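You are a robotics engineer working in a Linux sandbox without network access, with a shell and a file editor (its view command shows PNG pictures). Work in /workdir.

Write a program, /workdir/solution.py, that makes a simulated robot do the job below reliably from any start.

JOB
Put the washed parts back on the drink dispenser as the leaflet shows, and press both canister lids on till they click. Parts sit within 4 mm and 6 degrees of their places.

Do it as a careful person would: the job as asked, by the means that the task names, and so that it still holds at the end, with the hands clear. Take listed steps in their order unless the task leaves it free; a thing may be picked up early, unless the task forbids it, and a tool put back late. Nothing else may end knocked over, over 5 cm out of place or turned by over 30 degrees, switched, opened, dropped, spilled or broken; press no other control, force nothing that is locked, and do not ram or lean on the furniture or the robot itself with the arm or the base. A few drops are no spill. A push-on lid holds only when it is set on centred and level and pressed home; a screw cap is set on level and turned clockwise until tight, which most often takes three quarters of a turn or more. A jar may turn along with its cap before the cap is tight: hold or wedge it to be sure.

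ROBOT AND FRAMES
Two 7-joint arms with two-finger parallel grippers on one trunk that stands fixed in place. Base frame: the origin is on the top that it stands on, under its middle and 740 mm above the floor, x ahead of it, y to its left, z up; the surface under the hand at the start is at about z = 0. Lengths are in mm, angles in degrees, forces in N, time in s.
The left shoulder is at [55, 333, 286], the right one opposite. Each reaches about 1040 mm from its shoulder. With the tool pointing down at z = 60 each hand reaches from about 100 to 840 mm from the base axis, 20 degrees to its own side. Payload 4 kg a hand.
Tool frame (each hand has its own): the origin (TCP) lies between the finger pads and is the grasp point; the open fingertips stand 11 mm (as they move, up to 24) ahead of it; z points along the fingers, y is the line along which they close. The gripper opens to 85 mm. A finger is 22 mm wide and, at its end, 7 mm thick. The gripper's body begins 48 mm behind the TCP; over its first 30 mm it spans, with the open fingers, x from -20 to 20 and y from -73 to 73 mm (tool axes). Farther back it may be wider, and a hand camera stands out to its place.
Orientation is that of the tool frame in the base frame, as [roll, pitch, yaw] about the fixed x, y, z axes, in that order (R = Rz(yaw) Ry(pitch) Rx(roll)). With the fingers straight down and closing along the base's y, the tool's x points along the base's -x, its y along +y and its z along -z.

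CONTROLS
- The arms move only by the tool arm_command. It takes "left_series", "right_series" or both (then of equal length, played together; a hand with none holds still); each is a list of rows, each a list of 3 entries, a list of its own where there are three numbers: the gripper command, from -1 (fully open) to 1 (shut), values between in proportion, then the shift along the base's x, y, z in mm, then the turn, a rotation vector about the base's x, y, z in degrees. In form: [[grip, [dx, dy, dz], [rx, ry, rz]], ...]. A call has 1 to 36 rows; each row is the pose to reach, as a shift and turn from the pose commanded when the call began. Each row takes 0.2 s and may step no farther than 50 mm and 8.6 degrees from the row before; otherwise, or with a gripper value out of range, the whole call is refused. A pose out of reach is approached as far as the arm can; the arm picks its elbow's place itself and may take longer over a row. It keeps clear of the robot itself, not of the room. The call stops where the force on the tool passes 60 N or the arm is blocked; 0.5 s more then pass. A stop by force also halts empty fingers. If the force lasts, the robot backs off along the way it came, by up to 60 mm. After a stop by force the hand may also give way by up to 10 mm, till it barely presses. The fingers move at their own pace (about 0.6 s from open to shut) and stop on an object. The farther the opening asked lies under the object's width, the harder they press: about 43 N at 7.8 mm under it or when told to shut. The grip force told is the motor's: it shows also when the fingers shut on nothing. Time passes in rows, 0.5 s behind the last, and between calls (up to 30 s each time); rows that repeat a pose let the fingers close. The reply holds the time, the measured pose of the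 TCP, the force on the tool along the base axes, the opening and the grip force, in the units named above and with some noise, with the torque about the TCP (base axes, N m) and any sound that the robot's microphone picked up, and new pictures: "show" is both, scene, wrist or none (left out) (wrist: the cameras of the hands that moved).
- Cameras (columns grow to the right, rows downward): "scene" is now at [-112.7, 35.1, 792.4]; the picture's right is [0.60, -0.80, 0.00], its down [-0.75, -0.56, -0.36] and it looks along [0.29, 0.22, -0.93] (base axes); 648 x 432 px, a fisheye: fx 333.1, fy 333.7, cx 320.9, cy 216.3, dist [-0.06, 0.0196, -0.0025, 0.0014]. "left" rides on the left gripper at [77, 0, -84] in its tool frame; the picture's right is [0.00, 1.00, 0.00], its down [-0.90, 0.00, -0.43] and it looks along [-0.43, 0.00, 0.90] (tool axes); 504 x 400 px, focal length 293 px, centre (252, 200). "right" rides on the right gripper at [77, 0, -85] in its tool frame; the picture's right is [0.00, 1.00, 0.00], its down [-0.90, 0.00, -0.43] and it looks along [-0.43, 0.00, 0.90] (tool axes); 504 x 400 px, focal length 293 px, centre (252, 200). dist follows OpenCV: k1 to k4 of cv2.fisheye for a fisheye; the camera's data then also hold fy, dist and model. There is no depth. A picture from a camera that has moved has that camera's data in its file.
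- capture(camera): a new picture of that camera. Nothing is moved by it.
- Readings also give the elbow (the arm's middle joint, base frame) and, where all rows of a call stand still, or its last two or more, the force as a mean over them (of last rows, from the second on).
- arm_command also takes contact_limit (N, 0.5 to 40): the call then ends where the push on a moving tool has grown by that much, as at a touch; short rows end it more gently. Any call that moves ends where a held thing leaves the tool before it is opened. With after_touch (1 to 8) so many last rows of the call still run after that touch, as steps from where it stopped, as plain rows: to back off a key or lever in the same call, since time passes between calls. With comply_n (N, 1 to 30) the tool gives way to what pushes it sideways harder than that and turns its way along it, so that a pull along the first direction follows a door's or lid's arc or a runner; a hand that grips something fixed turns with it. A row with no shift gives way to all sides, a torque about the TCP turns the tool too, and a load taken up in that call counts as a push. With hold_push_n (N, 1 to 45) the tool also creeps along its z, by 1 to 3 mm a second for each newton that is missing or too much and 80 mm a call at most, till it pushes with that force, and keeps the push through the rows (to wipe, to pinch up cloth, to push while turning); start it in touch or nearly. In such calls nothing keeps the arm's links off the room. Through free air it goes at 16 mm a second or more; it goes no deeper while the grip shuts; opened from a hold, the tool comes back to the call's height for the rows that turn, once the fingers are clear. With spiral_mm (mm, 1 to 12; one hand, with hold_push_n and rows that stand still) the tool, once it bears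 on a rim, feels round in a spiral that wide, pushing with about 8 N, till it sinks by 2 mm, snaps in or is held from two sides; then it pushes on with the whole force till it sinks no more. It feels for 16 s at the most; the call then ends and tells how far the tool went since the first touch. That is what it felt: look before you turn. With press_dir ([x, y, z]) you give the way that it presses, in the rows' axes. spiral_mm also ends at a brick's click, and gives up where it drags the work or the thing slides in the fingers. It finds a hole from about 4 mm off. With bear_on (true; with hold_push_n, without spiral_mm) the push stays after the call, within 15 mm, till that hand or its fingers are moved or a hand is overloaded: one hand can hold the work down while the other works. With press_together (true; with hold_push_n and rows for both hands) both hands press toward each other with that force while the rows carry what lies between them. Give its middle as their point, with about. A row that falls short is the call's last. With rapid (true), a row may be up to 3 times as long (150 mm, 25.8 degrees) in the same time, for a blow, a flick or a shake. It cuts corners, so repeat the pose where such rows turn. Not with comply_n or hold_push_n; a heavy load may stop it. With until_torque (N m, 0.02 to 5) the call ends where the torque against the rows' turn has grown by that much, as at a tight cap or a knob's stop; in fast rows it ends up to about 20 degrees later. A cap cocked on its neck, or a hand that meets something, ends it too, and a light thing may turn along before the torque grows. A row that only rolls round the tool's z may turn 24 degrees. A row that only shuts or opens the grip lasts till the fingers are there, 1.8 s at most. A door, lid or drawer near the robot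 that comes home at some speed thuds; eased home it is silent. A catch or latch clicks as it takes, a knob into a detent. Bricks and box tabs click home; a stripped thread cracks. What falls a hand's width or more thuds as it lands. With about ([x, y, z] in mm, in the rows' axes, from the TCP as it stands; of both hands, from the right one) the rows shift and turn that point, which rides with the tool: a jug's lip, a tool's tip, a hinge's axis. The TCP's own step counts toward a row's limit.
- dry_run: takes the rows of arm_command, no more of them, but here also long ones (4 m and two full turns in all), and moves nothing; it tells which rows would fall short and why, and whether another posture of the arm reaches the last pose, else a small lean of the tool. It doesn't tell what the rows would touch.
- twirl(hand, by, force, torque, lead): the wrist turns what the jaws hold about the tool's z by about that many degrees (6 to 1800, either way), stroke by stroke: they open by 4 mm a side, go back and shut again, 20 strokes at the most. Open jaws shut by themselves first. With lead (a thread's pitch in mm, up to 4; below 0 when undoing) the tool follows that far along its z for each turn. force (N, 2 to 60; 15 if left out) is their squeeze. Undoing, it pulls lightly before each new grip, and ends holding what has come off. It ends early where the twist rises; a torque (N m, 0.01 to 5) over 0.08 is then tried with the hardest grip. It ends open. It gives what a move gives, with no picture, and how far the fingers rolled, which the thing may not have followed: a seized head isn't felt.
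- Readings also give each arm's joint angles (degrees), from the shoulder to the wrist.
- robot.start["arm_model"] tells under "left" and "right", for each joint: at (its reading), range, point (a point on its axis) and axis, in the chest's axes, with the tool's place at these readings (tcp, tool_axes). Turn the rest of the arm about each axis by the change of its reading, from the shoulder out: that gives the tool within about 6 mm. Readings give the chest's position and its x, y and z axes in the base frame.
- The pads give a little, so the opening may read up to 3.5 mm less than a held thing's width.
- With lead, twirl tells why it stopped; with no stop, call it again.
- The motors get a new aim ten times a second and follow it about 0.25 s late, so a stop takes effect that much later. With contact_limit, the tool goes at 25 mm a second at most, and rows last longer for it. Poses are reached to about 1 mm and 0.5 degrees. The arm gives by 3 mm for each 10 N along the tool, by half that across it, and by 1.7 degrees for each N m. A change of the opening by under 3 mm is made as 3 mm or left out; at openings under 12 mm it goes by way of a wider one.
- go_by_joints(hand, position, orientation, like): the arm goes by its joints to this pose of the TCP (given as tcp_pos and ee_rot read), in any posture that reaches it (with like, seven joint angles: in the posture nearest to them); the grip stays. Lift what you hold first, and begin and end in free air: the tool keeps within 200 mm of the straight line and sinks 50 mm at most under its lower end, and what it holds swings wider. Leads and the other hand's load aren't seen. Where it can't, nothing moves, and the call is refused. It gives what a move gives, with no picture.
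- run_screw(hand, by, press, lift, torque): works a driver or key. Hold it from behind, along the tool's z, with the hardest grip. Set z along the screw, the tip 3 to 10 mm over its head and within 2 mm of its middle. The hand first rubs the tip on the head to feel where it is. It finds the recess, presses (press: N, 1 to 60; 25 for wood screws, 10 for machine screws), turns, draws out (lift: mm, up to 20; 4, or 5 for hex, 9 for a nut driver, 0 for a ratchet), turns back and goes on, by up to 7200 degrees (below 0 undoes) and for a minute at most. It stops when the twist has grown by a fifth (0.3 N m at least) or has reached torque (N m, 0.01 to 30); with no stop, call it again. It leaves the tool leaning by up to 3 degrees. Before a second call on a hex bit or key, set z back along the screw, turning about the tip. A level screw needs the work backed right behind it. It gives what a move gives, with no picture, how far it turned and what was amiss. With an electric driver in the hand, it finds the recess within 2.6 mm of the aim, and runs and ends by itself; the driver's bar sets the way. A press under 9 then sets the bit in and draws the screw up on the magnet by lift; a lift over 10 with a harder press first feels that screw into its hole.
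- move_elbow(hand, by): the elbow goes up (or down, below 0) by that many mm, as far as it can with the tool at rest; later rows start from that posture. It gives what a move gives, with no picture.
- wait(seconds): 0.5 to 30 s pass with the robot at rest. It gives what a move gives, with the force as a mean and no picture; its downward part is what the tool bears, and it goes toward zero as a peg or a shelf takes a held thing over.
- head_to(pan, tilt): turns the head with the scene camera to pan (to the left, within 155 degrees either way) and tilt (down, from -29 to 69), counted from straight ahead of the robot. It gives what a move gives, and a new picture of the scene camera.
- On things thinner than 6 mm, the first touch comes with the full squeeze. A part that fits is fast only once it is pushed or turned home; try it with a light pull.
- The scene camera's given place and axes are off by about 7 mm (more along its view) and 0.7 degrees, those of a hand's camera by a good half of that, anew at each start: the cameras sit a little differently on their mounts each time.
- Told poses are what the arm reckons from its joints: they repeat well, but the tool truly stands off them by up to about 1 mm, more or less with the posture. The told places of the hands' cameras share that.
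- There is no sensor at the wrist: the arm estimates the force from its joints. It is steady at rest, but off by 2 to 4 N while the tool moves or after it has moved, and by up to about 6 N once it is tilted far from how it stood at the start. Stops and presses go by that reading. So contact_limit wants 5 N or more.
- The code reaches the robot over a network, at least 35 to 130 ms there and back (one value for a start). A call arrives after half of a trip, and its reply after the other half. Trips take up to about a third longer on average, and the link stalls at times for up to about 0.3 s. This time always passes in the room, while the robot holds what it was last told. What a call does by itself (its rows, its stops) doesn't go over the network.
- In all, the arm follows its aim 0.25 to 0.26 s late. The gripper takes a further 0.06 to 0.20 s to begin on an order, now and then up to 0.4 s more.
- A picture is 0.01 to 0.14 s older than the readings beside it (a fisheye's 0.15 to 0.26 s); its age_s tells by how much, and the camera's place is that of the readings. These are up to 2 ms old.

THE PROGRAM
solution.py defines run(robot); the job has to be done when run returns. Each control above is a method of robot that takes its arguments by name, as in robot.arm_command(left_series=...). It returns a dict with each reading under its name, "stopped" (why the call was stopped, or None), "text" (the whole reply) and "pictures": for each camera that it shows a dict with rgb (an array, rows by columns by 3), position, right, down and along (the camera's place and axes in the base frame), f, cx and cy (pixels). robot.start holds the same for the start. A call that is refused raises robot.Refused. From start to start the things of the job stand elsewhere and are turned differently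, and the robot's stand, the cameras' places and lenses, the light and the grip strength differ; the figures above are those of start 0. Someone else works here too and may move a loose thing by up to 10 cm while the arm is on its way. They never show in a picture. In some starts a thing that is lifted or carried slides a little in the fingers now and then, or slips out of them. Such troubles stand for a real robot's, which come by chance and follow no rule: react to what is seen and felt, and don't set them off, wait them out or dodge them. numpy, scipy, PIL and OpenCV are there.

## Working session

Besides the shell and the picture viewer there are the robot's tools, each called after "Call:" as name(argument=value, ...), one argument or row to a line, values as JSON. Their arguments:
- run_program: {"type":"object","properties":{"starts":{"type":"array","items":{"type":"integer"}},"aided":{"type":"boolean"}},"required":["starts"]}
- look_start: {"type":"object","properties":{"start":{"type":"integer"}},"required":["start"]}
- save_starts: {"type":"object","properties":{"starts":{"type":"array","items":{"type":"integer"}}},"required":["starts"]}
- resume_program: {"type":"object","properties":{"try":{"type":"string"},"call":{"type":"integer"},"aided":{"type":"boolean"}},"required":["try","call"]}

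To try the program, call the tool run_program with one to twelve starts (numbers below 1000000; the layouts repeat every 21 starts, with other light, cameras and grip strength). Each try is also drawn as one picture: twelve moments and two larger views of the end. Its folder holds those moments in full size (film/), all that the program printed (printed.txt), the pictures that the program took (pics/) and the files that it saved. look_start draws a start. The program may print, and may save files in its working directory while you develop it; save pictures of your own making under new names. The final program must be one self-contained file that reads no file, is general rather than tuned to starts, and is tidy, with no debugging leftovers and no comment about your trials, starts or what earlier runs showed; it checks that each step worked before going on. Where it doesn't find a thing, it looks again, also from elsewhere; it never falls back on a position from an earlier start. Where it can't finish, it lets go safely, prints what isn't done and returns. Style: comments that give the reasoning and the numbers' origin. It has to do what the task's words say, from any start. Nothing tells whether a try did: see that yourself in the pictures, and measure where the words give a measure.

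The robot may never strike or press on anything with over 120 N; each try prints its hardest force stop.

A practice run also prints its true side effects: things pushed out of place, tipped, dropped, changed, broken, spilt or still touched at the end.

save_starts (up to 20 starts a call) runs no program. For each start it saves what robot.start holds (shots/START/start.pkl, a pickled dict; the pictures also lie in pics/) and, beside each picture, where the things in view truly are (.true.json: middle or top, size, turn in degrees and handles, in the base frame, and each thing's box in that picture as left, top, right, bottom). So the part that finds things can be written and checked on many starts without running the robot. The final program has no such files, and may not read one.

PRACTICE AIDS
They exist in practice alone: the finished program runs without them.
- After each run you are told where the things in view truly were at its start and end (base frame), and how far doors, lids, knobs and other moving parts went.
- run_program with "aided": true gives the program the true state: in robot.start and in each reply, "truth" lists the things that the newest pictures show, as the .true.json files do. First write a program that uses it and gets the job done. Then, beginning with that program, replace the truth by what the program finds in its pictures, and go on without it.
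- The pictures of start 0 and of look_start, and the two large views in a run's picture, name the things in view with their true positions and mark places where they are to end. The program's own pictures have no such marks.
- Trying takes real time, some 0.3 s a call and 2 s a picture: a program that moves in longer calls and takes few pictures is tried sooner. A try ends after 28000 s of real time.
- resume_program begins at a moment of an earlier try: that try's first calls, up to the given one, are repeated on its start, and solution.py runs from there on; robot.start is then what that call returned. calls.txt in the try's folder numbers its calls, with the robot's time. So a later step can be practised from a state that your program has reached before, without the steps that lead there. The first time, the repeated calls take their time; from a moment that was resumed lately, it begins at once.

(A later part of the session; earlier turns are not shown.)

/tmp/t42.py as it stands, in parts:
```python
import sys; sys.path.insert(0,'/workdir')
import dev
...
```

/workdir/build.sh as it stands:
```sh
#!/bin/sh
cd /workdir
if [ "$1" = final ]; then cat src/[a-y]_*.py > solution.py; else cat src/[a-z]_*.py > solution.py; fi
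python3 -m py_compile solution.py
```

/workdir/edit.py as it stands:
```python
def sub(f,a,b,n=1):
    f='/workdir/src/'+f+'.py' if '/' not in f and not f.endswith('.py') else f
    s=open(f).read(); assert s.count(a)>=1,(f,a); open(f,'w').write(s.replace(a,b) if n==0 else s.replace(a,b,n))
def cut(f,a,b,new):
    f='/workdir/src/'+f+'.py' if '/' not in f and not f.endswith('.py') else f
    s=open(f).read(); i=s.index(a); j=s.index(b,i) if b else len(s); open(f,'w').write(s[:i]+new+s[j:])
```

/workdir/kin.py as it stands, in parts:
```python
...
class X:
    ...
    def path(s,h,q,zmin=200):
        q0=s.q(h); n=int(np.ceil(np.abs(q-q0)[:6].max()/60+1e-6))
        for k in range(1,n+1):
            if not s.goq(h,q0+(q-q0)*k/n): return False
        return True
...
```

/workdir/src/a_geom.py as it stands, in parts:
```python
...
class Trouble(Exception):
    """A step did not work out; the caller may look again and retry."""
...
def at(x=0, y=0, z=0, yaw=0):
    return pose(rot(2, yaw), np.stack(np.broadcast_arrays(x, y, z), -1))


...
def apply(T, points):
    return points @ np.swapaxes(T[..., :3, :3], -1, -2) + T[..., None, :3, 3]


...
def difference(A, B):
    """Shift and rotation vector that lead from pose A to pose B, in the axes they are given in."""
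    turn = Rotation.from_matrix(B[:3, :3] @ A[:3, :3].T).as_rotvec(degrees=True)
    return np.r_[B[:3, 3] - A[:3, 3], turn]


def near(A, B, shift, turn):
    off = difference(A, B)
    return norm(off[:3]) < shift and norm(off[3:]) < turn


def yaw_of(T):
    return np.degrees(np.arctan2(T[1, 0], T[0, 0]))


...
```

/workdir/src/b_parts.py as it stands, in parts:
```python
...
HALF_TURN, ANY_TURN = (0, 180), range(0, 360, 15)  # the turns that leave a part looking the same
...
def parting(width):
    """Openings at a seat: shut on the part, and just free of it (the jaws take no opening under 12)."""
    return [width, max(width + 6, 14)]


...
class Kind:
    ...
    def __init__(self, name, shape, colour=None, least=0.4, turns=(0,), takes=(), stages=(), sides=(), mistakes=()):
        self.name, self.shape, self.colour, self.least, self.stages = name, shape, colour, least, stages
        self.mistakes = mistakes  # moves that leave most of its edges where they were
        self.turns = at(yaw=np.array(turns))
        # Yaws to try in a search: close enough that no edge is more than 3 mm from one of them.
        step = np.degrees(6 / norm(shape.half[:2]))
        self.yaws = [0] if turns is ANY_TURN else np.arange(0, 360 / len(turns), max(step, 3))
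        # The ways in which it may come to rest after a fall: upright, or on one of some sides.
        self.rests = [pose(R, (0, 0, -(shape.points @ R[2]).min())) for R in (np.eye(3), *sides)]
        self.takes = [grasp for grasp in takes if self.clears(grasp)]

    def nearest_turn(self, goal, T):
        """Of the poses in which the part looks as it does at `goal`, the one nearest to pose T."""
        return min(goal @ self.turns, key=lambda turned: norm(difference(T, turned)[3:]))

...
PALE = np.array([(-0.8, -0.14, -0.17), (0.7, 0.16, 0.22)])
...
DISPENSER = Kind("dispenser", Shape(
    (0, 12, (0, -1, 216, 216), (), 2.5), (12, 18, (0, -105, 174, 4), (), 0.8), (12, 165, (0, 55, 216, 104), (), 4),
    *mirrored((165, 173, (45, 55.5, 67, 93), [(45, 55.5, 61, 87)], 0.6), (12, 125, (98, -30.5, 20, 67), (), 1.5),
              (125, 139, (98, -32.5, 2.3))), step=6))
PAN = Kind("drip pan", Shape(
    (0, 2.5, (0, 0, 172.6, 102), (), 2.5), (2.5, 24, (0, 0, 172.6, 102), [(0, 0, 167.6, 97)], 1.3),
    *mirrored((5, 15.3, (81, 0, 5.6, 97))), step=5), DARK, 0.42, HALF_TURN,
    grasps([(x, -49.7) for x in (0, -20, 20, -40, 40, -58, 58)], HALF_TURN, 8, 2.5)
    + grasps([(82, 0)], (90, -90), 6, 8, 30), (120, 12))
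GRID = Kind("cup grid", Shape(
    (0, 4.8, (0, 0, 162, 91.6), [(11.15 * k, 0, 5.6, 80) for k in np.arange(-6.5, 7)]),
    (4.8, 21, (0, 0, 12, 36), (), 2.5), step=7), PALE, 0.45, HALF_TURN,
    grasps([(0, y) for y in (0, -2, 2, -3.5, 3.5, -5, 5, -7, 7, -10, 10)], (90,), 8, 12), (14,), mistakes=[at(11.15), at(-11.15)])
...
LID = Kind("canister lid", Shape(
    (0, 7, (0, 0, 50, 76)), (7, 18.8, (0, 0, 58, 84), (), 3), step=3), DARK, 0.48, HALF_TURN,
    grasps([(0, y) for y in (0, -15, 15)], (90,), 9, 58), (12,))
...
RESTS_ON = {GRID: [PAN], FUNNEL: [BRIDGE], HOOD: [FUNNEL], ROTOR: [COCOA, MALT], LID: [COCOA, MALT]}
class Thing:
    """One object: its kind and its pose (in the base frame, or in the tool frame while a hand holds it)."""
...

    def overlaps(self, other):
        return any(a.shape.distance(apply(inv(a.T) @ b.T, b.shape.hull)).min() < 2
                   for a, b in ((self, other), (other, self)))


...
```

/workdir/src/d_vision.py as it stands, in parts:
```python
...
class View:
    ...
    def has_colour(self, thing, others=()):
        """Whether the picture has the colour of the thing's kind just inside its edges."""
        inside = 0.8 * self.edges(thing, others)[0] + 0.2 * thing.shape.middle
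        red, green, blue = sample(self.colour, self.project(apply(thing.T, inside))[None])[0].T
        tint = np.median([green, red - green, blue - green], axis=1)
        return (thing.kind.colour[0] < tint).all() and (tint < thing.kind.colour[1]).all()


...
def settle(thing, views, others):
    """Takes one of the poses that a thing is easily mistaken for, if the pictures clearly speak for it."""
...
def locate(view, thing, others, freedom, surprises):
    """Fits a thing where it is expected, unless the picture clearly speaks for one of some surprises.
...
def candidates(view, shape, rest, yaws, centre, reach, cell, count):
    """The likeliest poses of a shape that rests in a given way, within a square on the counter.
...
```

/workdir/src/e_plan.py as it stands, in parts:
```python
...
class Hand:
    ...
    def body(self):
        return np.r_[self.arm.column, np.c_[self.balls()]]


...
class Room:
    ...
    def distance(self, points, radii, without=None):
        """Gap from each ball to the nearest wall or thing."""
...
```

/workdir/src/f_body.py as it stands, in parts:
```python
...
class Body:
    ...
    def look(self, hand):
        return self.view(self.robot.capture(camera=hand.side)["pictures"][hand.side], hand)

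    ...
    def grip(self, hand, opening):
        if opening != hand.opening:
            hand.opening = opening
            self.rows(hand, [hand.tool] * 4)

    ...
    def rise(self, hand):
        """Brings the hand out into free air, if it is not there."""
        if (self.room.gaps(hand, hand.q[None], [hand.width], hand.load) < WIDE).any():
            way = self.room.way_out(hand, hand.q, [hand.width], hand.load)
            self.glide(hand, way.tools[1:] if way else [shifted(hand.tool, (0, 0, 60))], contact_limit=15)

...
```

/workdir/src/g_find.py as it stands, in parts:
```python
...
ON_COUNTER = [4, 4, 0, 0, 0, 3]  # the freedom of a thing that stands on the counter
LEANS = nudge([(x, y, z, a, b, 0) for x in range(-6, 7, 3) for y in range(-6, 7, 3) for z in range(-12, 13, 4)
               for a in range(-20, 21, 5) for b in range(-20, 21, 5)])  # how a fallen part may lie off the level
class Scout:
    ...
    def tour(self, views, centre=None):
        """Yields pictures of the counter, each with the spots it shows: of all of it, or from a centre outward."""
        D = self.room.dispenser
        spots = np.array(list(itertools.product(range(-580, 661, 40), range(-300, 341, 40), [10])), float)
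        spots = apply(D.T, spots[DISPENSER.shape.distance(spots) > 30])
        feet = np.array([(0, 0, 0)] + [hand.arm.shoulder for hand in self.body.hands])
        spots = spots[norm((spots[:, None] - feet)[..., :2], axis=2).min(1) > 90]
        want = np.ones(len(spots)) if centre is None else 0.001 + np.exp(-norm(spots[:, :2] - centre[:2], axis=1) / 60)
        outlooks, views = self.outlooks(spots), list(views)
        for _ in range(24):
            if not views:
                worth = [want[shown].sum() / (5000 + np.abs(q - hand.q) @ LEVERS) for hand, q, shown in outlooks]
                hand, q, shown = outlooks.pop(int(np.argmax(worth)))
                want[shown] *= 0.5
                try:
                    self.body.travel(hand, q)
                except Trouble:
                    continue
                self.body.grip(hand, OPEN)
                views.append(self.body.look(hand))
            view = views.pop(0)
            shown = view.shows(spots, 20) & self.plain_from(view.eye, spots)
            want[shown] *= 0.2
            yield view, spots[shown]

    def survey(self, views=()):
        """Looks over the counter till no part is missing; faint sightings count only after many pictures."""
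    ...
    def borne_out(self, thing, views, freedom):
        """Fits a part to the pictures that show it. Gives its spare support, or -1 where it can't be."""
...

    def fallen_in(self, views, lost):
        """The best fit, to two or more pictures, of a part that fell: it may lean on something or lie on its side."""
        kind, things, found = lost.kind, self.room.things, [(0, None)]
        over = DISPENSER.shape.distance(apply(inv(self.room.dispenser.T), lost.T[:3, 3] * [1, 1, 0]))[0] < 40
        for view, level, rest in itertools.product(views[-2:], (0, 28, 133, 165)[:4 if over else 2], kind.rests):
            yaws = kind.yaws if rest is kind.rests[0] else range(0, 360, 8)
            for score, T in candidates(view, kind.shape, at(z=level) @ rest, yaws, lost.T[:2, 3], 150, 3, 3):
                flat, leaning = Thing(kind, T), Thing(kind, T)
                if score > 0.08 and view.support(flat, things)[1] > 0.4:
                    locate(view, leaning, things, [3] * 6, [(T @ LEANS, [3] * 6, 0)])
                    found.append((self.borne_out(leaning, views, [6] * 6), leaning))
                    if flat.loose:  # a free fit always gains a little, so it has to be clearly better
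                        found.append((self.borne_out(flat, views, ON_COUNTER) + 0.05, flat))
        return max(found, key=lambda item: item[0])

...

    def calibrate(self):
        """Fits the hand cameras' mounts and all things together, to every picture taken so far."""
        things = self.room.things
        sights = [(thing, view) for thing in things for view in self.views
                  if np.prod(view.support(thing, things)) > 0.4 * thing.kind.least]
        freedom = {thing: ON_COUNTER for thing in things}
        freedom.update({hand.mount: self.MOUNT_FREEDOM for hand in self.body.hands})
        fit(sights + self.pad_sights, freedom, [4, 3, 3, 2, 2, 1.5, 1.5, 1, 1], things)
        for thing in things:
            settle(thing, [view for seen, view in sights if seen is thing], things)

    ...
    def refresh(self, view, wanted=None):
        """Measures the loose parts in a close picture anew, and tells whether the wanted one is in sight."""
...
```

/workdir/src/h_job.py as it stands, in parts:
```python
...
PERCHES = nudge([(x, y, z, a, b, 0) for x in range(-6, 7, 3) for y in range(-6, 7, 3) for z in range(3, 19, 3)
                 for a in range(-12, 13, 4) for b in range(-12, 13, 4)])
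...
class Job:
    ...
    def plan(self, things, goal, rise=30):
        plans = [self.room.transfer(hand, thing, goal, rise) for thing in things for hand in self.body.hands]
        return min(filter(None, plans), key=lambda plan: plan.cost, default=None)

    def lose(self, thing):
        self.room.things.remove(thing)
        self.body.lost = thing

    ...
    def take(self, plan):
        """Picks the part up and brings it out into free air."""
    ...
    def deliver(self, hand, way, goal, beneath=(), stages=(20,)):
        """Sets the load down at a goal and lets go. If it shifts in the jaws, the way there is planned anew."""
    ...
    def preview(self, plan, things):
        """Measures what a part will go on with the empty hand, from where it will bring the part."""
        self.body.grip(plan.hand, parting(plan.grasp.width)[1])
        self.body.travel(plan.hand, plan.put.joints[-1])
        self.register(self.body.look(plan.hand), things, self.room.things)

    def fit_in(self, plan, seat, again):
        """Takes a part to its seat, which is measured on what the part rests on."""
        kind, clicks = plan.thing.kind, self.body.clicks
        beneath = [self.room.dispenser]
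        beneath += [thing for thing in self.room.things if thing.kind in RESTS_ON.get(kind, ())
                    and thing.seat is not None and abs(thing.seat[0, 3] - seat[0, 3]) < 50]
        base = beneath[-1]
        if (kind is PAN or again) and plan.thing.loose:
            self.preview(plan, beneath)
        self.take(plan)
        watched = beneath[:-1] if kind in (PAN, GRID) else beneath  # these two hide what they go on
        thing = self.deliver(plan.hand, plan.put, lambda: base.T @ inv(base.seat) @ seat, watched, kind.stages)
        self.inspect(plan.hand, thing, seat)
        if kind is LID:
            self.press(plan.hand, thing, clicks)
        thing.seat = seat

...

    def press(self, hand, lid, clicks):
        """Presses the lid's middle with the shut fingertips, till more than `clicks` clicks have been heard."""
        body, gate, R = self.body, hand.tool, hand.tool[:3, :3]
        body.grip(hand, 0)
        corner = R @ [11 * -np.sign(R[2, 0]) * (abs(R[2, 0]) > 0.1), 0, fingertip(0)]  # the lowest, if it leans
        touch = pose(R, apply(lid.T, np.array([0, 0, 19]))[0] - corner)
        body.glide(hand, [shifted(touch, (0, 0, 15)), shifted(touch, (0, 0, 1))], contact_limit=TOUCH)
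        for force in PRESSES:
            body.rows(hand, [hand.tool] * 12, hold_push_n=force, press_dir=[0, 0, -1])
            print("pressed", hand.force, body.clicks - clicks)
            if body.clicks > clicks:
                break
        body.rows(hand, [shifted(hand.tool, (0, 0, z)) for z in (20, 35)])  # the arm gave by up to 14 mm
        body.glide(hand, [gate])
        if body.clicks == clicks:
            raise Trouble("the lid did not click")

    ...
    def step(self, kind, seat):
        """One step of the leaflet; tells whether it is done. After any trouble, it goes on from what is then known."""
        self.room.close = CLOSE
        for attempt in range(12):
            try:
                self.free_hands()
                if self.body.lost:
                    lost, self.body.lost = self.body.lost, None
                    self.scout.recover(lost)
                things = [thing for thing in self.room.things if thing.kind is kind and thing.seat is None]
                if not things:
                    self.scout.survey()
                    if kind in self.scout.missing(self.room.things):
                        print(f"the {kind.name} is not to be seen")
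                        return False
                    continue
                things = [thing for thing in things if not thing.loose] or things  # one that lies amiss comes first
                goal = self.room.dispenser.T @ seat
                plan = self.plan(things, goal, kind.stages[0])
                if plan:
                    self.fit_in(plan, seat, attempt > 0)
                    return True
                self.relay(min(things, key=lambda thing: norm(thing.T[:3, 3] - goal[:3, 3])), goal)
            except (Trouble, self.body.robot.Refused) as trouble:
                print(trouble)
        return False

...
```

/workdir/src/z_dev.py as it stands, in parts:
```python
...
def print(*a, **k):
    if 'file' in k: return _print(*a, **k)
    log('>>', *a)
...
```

```bash
cd /workdir && cat > /tmp/e5.py <<'EOF'
import sys; sys.path.insert(0,'/workdir')
from edit import *
sub('d_vision','''        inside = 0.8 * self.edges''','''        if thing.kind.colour is PALE and thing.T[2, 3] > 10:  # on the dispenser it takes on the tints round it
            return True
        inside = 0.8 * self.edges''')
sub('b_parts','''        self.turns = at(yaw=np.array(turns))
''','''        self.turns, self.round = at(yaw=np.array(turns)), turns is ANY_TURN
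''')
sub('b_parts','[0] if turns is ANY_TURN else','[0] if self.round else')
sub('b_parts','''        return min(goal @ self.turns, key''','''        if self.round:
            return goal @ at(yaw=yaw_of(inv(goal) @ T))
        return min(goal @ self.turns, key''')
sub('b_parts','''    def overlaps(self, other):
        return any(a.shape.distance(apply(inv(a.T) @ b.T, b.shape.hull)).min() < 2''','''    def overlaps(self, other, margin=2):
        return any(a.shape.distance(apply(inv(a.T) @ b.T, b.shape.hull)).min() < margin''')
cut('h_job','''        kind, clicks = plan.thing.kind''','''    def press(''','''        body, hand, kind = self.body, plan.hand, plan.thing.kind
        beneath = [self.room.dispenser]
        beneath += [thing for thing in self.room.things if thing.kind in RESTS_ON.get(kind, ())
                    and thing.seat is not None and abs(thing.seat[0, 3] - seat[0, 3]) < 50]
        watched = beneath[:-1] if kind is GRID else beneath  # the grid hides the pan

        def goal():
            return beneath[-1].T @ inv(beneath[-1].seat) @ seat

        if (kind is PAN or again) and plan.thing.loose:  # the pan hides the dispenser
            self.preview(plan, beneath)
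        self.take(plan)
        clicks = body.clicks
        try:
            thing = self.deliver(hand, plan.put, goal, [] if kind is PAN else watched, kind.stages)
        except Trouble:
            if not body.lost or norm((body.lost.T - goal())[:2, 3]) > 15:
                raise
            print(f"the {kind.name} slipped out over its seat")
            body.rise(hand)
            body.grip(hand, parting(plan.grasp.width)[1])
            thing, body.lost = Thing(kind, goal()), None
            self.room.things.append(thing)
        self.inspect(hand, thing, seat)
        if kind is LID:
            self.press(hand, thing, clicks)
        thing.seat = seat

    def levelled(self, thing, seat):
        """The pose of a part that has sunk to its seat's height where it is, with the axes of the dispenser."""
        return at(*thing.T[:2, 3], seat[2, 3], yaw_of(thing.kind.nearest_turn(thing.T, self.room.dispenser.T)))

    def seated(self, thing, seat):
        """Whether a part has sunk into a seat; the lowest rim that it can be caught on is 6 high."""
        hull, level = thing.shape.hull, self.levelled(thing, seat)
        raised = (apply(thing.T, hull) - hull)[:, 2].max() - seat[2, 3]
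        print("   sits", difference(seat, inv(self.room.dispenser.T) @ level), raised)
        if abs(raised) > 4 or not near(self.room.dispenser.T @ seat, level, 6, 5):
            return False
        thing.T = level
        return True

    def inspect(self, hand, thing, seat):
        """Looks whether a part that was let go is there, and has sunk into its seat."""
        view, kind, things = self.body.look(hand), thing.kind, self.room.things
        thing.T = self.levelled(thing, seat)
        locate(view, thing, things, [2, 2, 0, 0, 0, 2], [(thing.T @ PERCHES, [2] * 6, 0.1)])
        settle(thing, [view], things)
        support, share = view.support(thing, things)
        print("   sits support", support, share)
        if share > 0.3 and not (support > 0.85 * kind.least and view.has_colour(thing, things)):
            self.lose(thing)
            raise Trouble(f"the {kind.name} is not in its place")
        if not self.seated(thing, seat):
            raise Trouble(f"the {kind.name} does not sit in its place")

''')
sub('h_job','''                    self.scout.recover(lost)
''','''                    found = self.scout.recover(lost, seat)
                    if found and found.kind is not LID and self.seated(found, seat):  # it fell right into place
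                        found.seat = seat
                        return True
''')
cut('g_find','''    def fallen_in(''','''    def calibrate(''','''    def fallen_in(self, views, lost, seat):
        """The best fit, to two or more pictures, of a part that fell: it may lean on something or lie on its side."""
        kind, things, found = lost.kind, self.room.things, [(0, None)]
        levels = {0, 28}  # the counter and the low parts; the dispenser's foot, bridge and tower, and the part's seat
        if DISPENSER.shape.distance(apply(inv(self.room.dispenser.T), lost.T[:3, 3] * [1, 1, 0]))[0] < 40:
            levels |= {12, 133, 165, round(seat[2, 3])}
        for view, level, rest in itertools.product(views[-2:], levels, kind.rests):
            yaws = kind.yaws if rest is kind.rests[0] else range(0, 360, 8)
            for score, T in candidates(view, kind.shape, at(z=level) @ rest, yaws, lost.T[:2, 3], 150, 3, 3):
                flat, free = Thing(kind, T), Thing(kind, T)
                if score > 0.08 and view.support(flat, things)[1] > 0.4:
                    locate(view, free, things, [3] * 6, [(T @ LEANS, [3] * 6, 0)])
                    worth = self.borne_out(free, views, [6] * 6)
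                    if free.T[2, 2] > 0.9 and not any(free.overlaps(other, 8) for other in things):
                        free.T = at(*free.T[:2, 3], 0, yaw_of(free.T))  # there is nothing for it to lean on
                        worth = self.borne_out(free, views, ON_COUNTER)
                    found.append((worth, free))
                    if flat.loose:  # a free fit always gains a little, so it has to be clearly better
                        found.append((self.borne_out(flat, views, ON_COUNTER) + 0.05, flat))
        return max(found, key=lambda item: item[0])

    def recover(self, lost, seat):
        """Looks for a part that fell or was moved, from where it last was outward; gives it if it is near there."""
        hand = min(self.body.hands, key=lambda hand: norm((hand.tool - lost.T)[:3, 3]))
        views, found = [], [(0, None)]
        for view, _ in self.tour([self.body.look(hand)], lost.T[:3, 3]):
            views.append(view)
            self.refresh(view)
            if len(views) > 1:
                found.append(self.fallen_in(views, lost, seat))
            worth, thing = max(found, key=lambda item: item[0])
            if worth > 0.16 - 0.025 * len(views) and thing:
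                self.room.things.append(thing)
                return thing
            if len(views) == 6:
                break
        self.survey()
        return None

''')
sub('g_find','''        spots = apply(D.T, spots[DISPENSER.shape.distance(spots) > 30])
''','''        spots = spots[DISPENSER.shape.distance(spots) > 30]
        if centre is not None:  # what fell may also lie in the dispenser, or on it
            spots = np.r_[spots, [(x, y, 40 if y < 0 else 200) for x in range(-60, 61, 40) for y in range(-70, 91, 40)]]
        spots = apply(D.T, spots)
''')
EOF
python3 /tmp/e5.py && ./build.sh && cat /tmp/t42.py
```

```text
import sys; sys.path.insert(0,'/workdir')
import dev
from dev import *
from multiprocessing import Pool
# support of the seat hypothesis where a part is there / is not there
def one(run):
    L=open(f'runs/{run}/log.txt').read().split('\n'); out=[]; n=None
    for l in L:
        m=re.match(r'\s*view (\d+)',l)
        if m: n=int(m[1])
        if l.startswith('preview') or '   sits' in l:
            v=load_view(run,n); D=v.things[0]; last=v.things[-1] if 'sits' in l else None
            done=[t for t in v.things if t.seat is not None and t is not D]; k=len(done)
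            cases=[(k,1),(k+1,0)] if last else [(k,0)]
            for i,there in cases:
                if i>12: continue
                kind,seat=STEPS[i]; others=[t for t in v.things if not(there and t is last)]
                t=Thing(kind,D.T@seat if not there else at(*last.T[:2,3],seat[2,3],yaw_of(D.T if len(kind.turns)>4 else kind.nearest_turn(last.T,D.T))))
                if v.support(t,others)[1]<0.4: continue
                locate(v,t,others,[2,2,0,0,0,2],[(t.T@PERCHES,[2]*6,0.1)])
                s,sh=v.support(t,others); out.append((kind.name,there,s,sh,v.has_colour(t,others)))
    return out
with Pool(2) as p: R=sum(p.map(one,[os.path.basename(d) for a in sys.argv[1:] for d in sorted(glob.glob(f'runs/{a}*'))]),[])
np.set_printoptions(precision=2)
for k in dict.fromkeys(r[0] for r in R):
    for there in (1,0):
        E=np.array([r[2:] for r in R if r[0]==k and r[1]==there],float)
        if len(E): print(k,KINDS[k].least,there,len(E),np.percentile(E[:,0],[0,10,50,90,100]),'share',np.percentile(E[:,1],[0,50]),'colour',E[:,2].mean().round(2))
```

Call:
run_program(
  starts=[35,40,41,42,44,45,46,47],
  aided=true,
)

```text
start 35: the program ran to its end; ended at 698 s after 370 calls; force stops 0; side effects: none; picture: runs/026_start35/film.png
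truly, at the start (base frame, mm): drip pan middle [198.0, -130.0, 12.0], turned -92.0 degrees; cup grid middle [249.0, 61.0, 11.0], turned 11.0 degrees; bowl bridge middle [315.0, 182.0, 13.0], turned 0.0 degrees; mixing funnel middle [49.0, 613.0, 23.0], turned 33.0 degrees; steam hood middle [398.0, 574.0, 10.0], turned 14.0 degrees; cocoa canister middle [589.0, 511.0, 45.0], turned 92.0 degrees; powder rotor middle [248.0, 788.0, 37.0], turned -30.0 degrees; mixing funnel middle [367.0, 779.0, 23.0], turned -63.0 degrees; malt canister middle [189.0, 588.0, 45.0], turned -69.0 degrees; powder rotor middle [520.0, 645.0, 37.0], turned 114.0 degrees; canister lid middle [459.0, 50.0, 10.0], turned 114.0 degrees; canister lid middle [468.0, -121.0, 10.0], turned -55.0 degrees; drink dispenser middle [320.0, 350.0, 87.0], turned -90.0 degrees
truly, at the end (base frame, mm): drip pan middle [269.0, 350.0, 24.0], turned 90.0 degrees; cup grid middle [271.0, 350.0, 38.0], turned 90.0 degrees; bowl bridge middle [287.0, 349.0, 138.0], turned 90.0 degrees; mixing funnel middle [287.0, 304.0, 136.0], turned -108.0 degrees; steam hood middle [289.0, 394.0, 161.0], turned -16.0 degrees; cocoa canister middle [349.0, 395.0, 210.0], turned -90.0 degrees; mixing funnel middle [287.0, 394.0, 136.0], turned -77.0 degrees; steam hood middle [288.0, 303.0, 161.0], turned -11.0 degrees; malt canister middle [349.0, 305.0, 210.0], turned -90.0 degrees; canister lid middle [376.0, 305.0, 258.0], turned 89.0 degrees; canister lid middle [376.0, 395.0, 258.0], turned -90.0 degrees; drink dispenser middle [320.0, 350.0, 87.0], turned -90.0 degrees; leaflet middle [674.0, 42.0, 133.0], turned -83.0 degrees

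start 40: the program ran to its end; ended at 690 s after 363 calls; force stops 0; side effects: none; picture: runs/026_start40/film.png
truly, at the start (base frame, mm): drip pan middle [188.0, 184.0, 12.0], turned 15.0 degrees; cup grid middle [262.0, 339.0, 11.0], turned 1.0 degrees; bowl bridge middle [112.0, 511.0, 13.0], turned 88.0 degrees; mixing funnel middle [527.0, 695.0, 23.0], turned 78.0 degrees; steam hood middle [241.0, 935.0, 10.0], turned -79.0 degrees; cocoa canister middle [533.0, 842.0, 45.0], turned 121.0 degrees; powder rotor middle [316.0, 1010.0, 37.0], turned 79.0 degrees; steam hood middle [106.0, 953.0, 10.0], turned -128.0 degrees; malt canister middle [278.0, 828.0, 45.0], turned 87.0 degrees; powder rotor middle [216.0, 738.0, 37.0], turned -92.0 degrees; canister lid middle [468.0, 271.0, 10.0], turned -102.0 degrees; canister lid middle [237.0, 2.0, 10.0], turned 124.0 degrees; tiffin lid middle [365.0, -98.0, 10.0], turned -90.0 degrees; medium tiffin tin middle [263.0, -195.0, 24.0], turned -90.0 degrees; drink dispenser middle [320.0, 550.0, 87.0], turned -90.0 degrees
truly, at the end (base frame, mm): drip pan middle [270.0, 552.0, 24.0], turned 90.0 degrees; cup grid middle [272.0, 553.0, 38.0], turned 90.0 degrees; bowl bridge middle [288.0, 550.0, 138.0], turned -90.0 degrees; mixing funnel middle [287.0, 595.0, 136.0], turned 93.0 degrees; steam hood middle [288.0, 505.0, 161.0], turned -139.0 degrees; cocoa canister middle [347.0, 596.0, 210.0], turned -90.0 degrees; mixing funnel middle [288.0, 505.0, 136.0], turned 74.0 degrees; steam hood middle [287.0, 595.0, 161.0], turned -128.0 degrees; malt canister middle [348.0, 506.0, 210.0], turned -90.0 degrees; canister lid middle [375.0, 506.0, 258.0], turned 90.0 degrees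; canister lid middle [374.0, 596.0, 258.0], turned -90.0 degrees; drink dispenser middle [320.0, 550.0, 87.0], turned -90.0 degrees; leaflet middle [686.0, 244.0, 133.0], turned -91.0 degrees

start 41: the program ran to its end; ended at 696 s after 359 calls; force stops 0; side effects: none; picture: runs/026_start41/film.png
truly, at the start (base frame, mm): drip pan middle [209.0, -88.0, 12.0], turned -5.0 degrees; cup grid middle [150.0, 38.0, 11.0], turned 0.0 degrees; bowl bridge middle [258.0, 141.0, 13.0], turned 1.0 degrees; mixing funnel middle [19.0, 595.0, 23.0], turned 150.0 degrees; steam hood middle [446.0, 745.0, 10.0], turned 108.0 degrees; cocoa canister middle [87.0, 474.0, 45.0], turned 96.0 degrees; powder rotor middle [478.0, 397.0, 37.0], turned -34.0 degrees; mixing funnel middle [283.0, 734.0, 23.0], turned 148.0 degrees; steam hood middle [311.0, 848.0, 10.0], turned 140.0 degrees; malt canister middle [302.0, 516.0, 45.0], turned -42.0 degrees; powder rotor middle [175.0, 639.0, 37.0], turned 2.0 degrees; canister lid middle [386.0, -167.0, 10.0], turned 4.0 degrees; canister lid middle [19.0, -199.0, 10.0], turned 84.0 degrees; leaflet middle [564.0, 65.0, 133.0], turned -92.0 degrees; drink dispenser middle [270.0, 300.0, 87.0], turned -90.0 degrees
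truly, at the end (base frame, mm): drip pan middle [220.0, 300.0, 24.0], turned -90.0 degrees; cup grid middle [221.0, 300.0, 38.0], turned 90.0 degrees; bowl bridge middle [237.0, 300.0, 138.0], turned 90.0 degrees; mixing funnel middle [238.0, 254.0, 136.0], turned -16.0 degrees; steam hood middle [240.0, 345.0, 161.0], turned 63.0 degrees; cocoa canister middle [299.0, 345.0, 210.0], turned -90.0 degrees; mixing funnel middle [238.0, 345.0, 136.0], turned 108.0 degrees; steam hood middle [239.0, 254.0, 161.0], turned 94.0 degrees; malt canister middle [300.0, 254.0, 210.0], turned -90.0 degrees; canister lid middle [326.0, 345.0, 258.0], turned -90.0 degrees; canister lid middle [327.0, 254.0, 258.0], turned -91.0 degrees; leaflet middle [564.0, 65.0, 133.0], turned -92.0 degrees; drink dispenser middle [270.0, 300.0, 87.0], turned -90.0 degrees; tiffin carrier middle [213.0, -750.0, 83.0], turned -90.0 degrees; tiffin lid middle [213.0, -918.0, 10.0], turned -90.0 degrees

start 42: the program ran to its end; ended at 653 s after 294 calls; force stops 0; side effects: none; picture: runs/026_start42/film.png
truly, at the start (base frame, mm): drip pan middle [199.0, -92.0, 12.0], turned 12.0 degrees; cup grid middle [376.0, -175.0, 11.0], turned -105.0 degrees; bowl bridge middle [435.0, 66.0, 13.0], turned 101.0 degrees; mixing funnel middle [475.0, 389.0, 23.0], turned -139.0 degrees; steam hood middle [229.0, 833.0, 10.0], turned -103.0 degrees; cocoa canister middle [366.0, 490.0, 45.0], turned 93.0 degrees; powder rotor middle [349.0, 664.0, 37.0], turned 2.0 degrees; mixing funnel middle [121.0, 616.0, 23.0], turned -30.0 degrees; steam hood middle [258.0, 656.0, 10.0], turned -124.0 degrees; malt canister middle [185.0, 498.0, 45.0], turned -52.0 degrees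; powder rotor middle [407.0, 593.0, 37.0], turned 117.0 degrees; canister lid middle [165.0, 101.0, 10.0], turned -37.0 degrees; canister lid middle [189.0, -250.0, 10.0], turned 43.0 degrees; leaflet middle [625.0, 37.0, 133.0], turned -96.0 degrees; drink dispenser middle [270.0, 300.0, 87.0], turned -90.0 degrees
truly, at the end (base frame, mm): drip pan middle [221.0, 300.0, 24.0], turned -90.0 degrees; cup grid middle [222.0, 300.0, 38.0], turned -89.0 degrees; bowl bridge middle [237.0, 300.0, 138.0], turned 90.0 degrees; mixing funnel middle [237.0, 345.0, 136.0], turned -124.0 degrees; steam hood middle [239.0, 254.0, 161.0], turned -162.0 degrees; cocoa canister middle [299.0, 345.0, 210.0], turned -90.0 degrees; powder rotor middle [349.0, 664.0, 37.0], turned 2.0 degrees; mixing funnel middle [238.0, 254.0, 136.0], turned 135.0 degrees; steam hood middle [238.0, 344.0, 161.0], turned -169.0 degrees; malt canister middle [543.0, 384.0, 29.0], turned 163.0 degrees; powder rotor middle [407.0, 593.0, 37.0], turned 117.0 degrees; canister lid middle [165.0, 101.0, 10.0], turned -37.0 degrees; canister lid middle [189.0, -250.0, 10.0], turned 43.0 degrees; drink dispenser middle [270.0, 300.0, 87.0], turned -90.0 degrees; leaflet middle [625.0, 37.0, 133.0], turned -96.0 degrees

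start 44: the program ran to its end; ended at 734 s after 357 calls; force stops 0; side effects: none; picture: runs/026_start44/film.png
truly, at the start (base frame, mm): drip pan middle [203.0, -80.0, 12.0], turned -31.0 degrees; cup grid middle [190.0, 132.0, 11.0], turned 16.0 degrees; bowl bridge middle [452.0, 263.0, 13.0], turned -91.0 degrees; mixing funnel middle [406.0, 551.0, 23.0], turned -13.0 degrees; steam hood middle [-11.0, 677.0, 10.0], turned 98.0 degrees; cocoa canister middle [238.0, 522.0, 45.0], turned -81.0 degrees; powder rotor middle [495.0, 695.0, 37.0], turned 25.0 degrees; mixing funnel middle [185.0, 864.0, 23.0], turned 88.0 degrees; steam hood middle [-9.0, 412.0, 10.0], turned 83.0 degrees; malt canister middle [285.0, 641.0, 45.0], turned -103.0 degrees; powder rotor middle [360.0, 794.0, 37.0], turned 58.0 degrees; canister lid middle [456.0, 65.0, 10.0], turned 68.0 degrees; canister lid middle [371.0, -51.0, 10.0], turned 49.0 degrees; drink dispenser middle [270.0, 350.0, 87.0], turned -90.0 degrees; leaflet middle [644.0, 18.0, 133.0], turned -92.0 degrees
truly, at the end (base frame, mm): drip pan middle [219.0, 351.0, 24.0], turned 90.0 degrees; cup grid middle [220.0, 352.0, 38.0], turned 90.0 degrees; bowl bridge middle [238.0, 350.0, 138.0], turned -90.0 degrees; mixing funnel middle [238.0, 395.0, 136.0], turned -28.0 degrees; steam hood middle [239.0, 394.0, 161.0], turned 9.0 degrees; cocoa canister middle [299.0, 394.0, 210.0], turned -90.0 degrees; mixing funnel middle [238.0, 305.0, 136.0], turned 13.0 degrees; steam hood middle [239.0, 304.0, 161.0], turned -68.0 degrees; malt canister middle [299.0, 305.0, 210.0], turned -90.0 degrees; canister lid middle [326.0, 394.0, 258.0], turned 91.0 degrees; canister lid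 middle [326.0, 305.0, 258.0], turned 91.0 degrees; drink dispenser middle [270.0, 350.0, 87.0], turned -90.0 degrees; leaflet middle [644.0, 18.0, 133.0], turned -92.0 degrees

start 45: the program ran to its end; ended at 848 s after 463 calls; force stops 0; side effects: none; picture: runs/026_start45/film.png
truly, at the start (base frame, mm): drip pan middle [303.0, 250.0, 12.0], turned 1.0 degrees; cup grid middle [330.0, 376.0, 11.0], turned -3.0 degrees; bowl bridge middle [302.0, 484.0, 13.0], turned 2.0 degrees; mixing funnel middle [275.0, 982.0, 23.0], turned 92.0 degrees; steam hood middle [177.0, 815.0, 10.0], turned 131.0 degrees; cocoa canister middle [302.0, 809.0, 45.0], turned -93.0 degrees; powder rotor middle [351.0, 984.0, 37.0], turned 125.0 degrees; mixing funnel middle [428.0, 1019.0, 23.0], turned -9.0 degrees; steam hood middle [91.0, 1029.0, 10.0], turned -79.0 degrees; malt canister middle [505.0, 888.0, 45.0], turned 56.0 degrees; powder rotor middle [156.0, 936.0, 37.0], turned 17.0 degrees; canister lid middle [486.0, 195.0, 10.0], turned -37.0 degrees; canister lid middle [111.0, 139.0, 10.0], turned -134.0 degrees; tiffin lid middle [365.0, 2.0, 10.0], turned -90.0 degrees; tiffin handle middle [358.0, -165.0, 21.0], turned -90.0 degrees; medium tiffin tin middle [263.0, -95.0, 24.0], turned -90.0 degrees
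truly, at the end (base frame, mm): drip pan middle [269.0, 651.0, 24.0], turned 90.0 degrees; bowl bridge middle [288.0, 651.0, 138.0], turned -90.0 degrees; mixing funnel middle [287.0, 696.0, 136.0], turned 107.0 degrees; steam hood middle [287.0, 696.0, 161.0], turned 116.0 degrees; cocoa canister middle [348.0, 695.0, 210.0], turned -90.0 degrees; malt canister middle [349.0, 606.0, 210.0], turned -90.0 degrees; canister lid middle [375.0, 695.0, 258.0], turned 90.0 degrees; canister lid middle [376.0, 606.0, 258.0], turned -90.0 degrees; leaflet middle [656.0, 398.0, 133.0], turned -92.0 degrees; drink dispenser middle [320.0, 650.0, 87.0], turned -90.0 degrees; leaflet middle [612.0, -400.0, 133.0], turned -90.0 degrees; tiffin handle middle [358.0, -165.0, 21.0], turned -90.0 degrees; tiffin lid middle [365.0, 2.0, 10.0], turned -90.0 degrees; medium tiffin tin middle [263.0, -95.0, 24.0], turned -90.0 degrees; deep tiffin tin middle [263.0, -232.0, 28.0], turned -90.0 degrees

start 46: the program ran to its end; ended at 756 s after 418 calls; force stops 0; side effects: none; picture: runs/026_start46/film.png
truly, at the start (base frame, mm): drip pan middle [250.0, 208.0, 12.0], turned 5.0 degrees; cup grid middle [298.0, 337.0, 11.0], turned -4.0 degrees; bowl bridge middle [259.0, 442.0, 13.0], turned -4.0 degrees; mixing funnel middle [317.0, 1074.0, 23.0], turned 105.0 degrees; steam hood middle [509.0, 914.0, 10.0], turned 147.0 degrees; cocoa canister middle [63.0, 835.0, 45.0], turned -156.0 degrees; powder rotor middle [234.0, 811.0, 37.0], turned -20.0 degrees; mixing funnel middle [267.0, 983.0, 23.0], turned -132.0 degrees; steam hood middle [485.0, 706.0, 10.0], turned 41.0 degrees; malt canister middle [37.0, 620.0, 45.0], turned 30.0 degrees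; powder rotor middle [124.0, 1123.0, 37.0], turned 156.0 degrees; canister lid middle [234.0, 89.0, 10.0], turned -93.0 degrees; canister lid middle [183.0, -26.0, 10.0], turned -80.0 degrees; drink dispenser middle [270.0, 600.0, 87.0], turned -90.0 degrees; tiffin lid middle [315.0, -48.0, 10.0], turned -90.0 degrees; medium tiffin tin middle [213.0, -145.0, 24.0], turned -90.0 degrees
truly, at the end (base frame, mm): drip pan middle [220.0, 601.0, 24.0], turned 90.0 degrees; cup grid middle [221.0, 602.0, 38.0], turned 90.0 degrees; bowl bridge middle [237.0, 600.0, 138.0], turned 90.0 degrees; mixing funnel middle [237.0, 555.0, 136.0], turned 165.0 degrees; steam hood middle [237.0, 555.0, 161.0], turned 146.0 degrees; cocoa canister middle [297.0, 646.0, 210.0], turned -90.0 degrees; mixing funnel middle [237.0, 645.0, 136.0], turned -117.0 degrees; steam hood middle [237.0, 646.0, 161.0], turned 102.0 degrees; malt canister middle [298.0, 556.0, 210.0], turned -90.0 degrees; canister lid middle [324.0, 646.0, 258.0], turned 91.0 degrees; canister lid middle [325.0, 555.0, 258.0], turned 90.0 degrees; leaflet middle [516.0, 374.0, 133.0], turned -91.0 degrees; drink dispenser middle [270.0, 600.0, 87.0], turned -90.0 degrees

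start 47: the program ran to its end; ended at 595 s after 338 calls; force stops 0; side effects: none; picture: runs/026_start47/film.png
truly, at the start (base frame, mm): drip pan middle [298.0, -50.0, 12.0], turned 0.0 degrees; cup grid middle [186.0, 75.0, 11.0], turned -9.0 degrees; bowl bridge middle [325.0, 190.0, 13.0], turned -1.0 degrees; mixing funnel middle [68.0, 753.0, 23.0], turned 140.0 degrees; cocoa canister middle [321.0, 522.0, 45.0], turned 91.0 degrees; powder rotor middle [395.0, 606.0, 37.0], turned -152.0 degrees; mixing funnel middle [510.0, 597.0, 23.0], turned -165.0 degrees; steam hood middle [292.0, 831.0, 10.0], turned -33.0 degrees; malt canister middle [233.0, 614.0, 45.0], turned -95.0 degrees; powder rotor middle [393.0, 711.0, 37.0], turned 171.0 degrees; canister lid middle [464.0, 63.0, 10.0], turned -125.0 degrees; canister lid middle [245.0, -184.0, 10.0], turned -132.0 degrees; drink dispenser middle [320.0, 350.0, 87.0], turned -90.0 degrees; leaflet middle [687.0, 69.0, 133.0], turned -96.0 degrees
truly, at the end (base frame, mm): drip pan middle [269.0, 350.0, 24.0], turned -90.0 degrees; cup grid middle [270.0, 352.0, 38.0], turned 90.0 degrees; bowl bridge middle [287.0, 350.0, 138.0], turned 90.0 degrees; mixing funnel middle [288.0, 305.0, 136.0], turned 65.0 degrees; steam hood middle [288.0, 395.0, 161.0], turned 38.0 degrees; cocoa canister middle [349.0, 395.0, 210.0], turned -90.0 degrees; mixing funnel middle [288.0, 395.0, 136.0], turned -165.0 degrees; steam hood middle [289.0, 305.0, 161.0], turned -93.0 degrees; malt canister middle [349.0, 305.0, 210.0], turned -90.0 degrees; canister lid middle [376.0, 305.0, 258.0], turned -90.0 degrees; canister lid middle [376.0, 395.0, 258.0], turned -89.0 degrees; drink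 dispenser middle [320.0, 350.0, 87.0], turned -90.0 degrees; leaflet middle [687.0, 69.0, 133.0], turned -96.0 degrees
```

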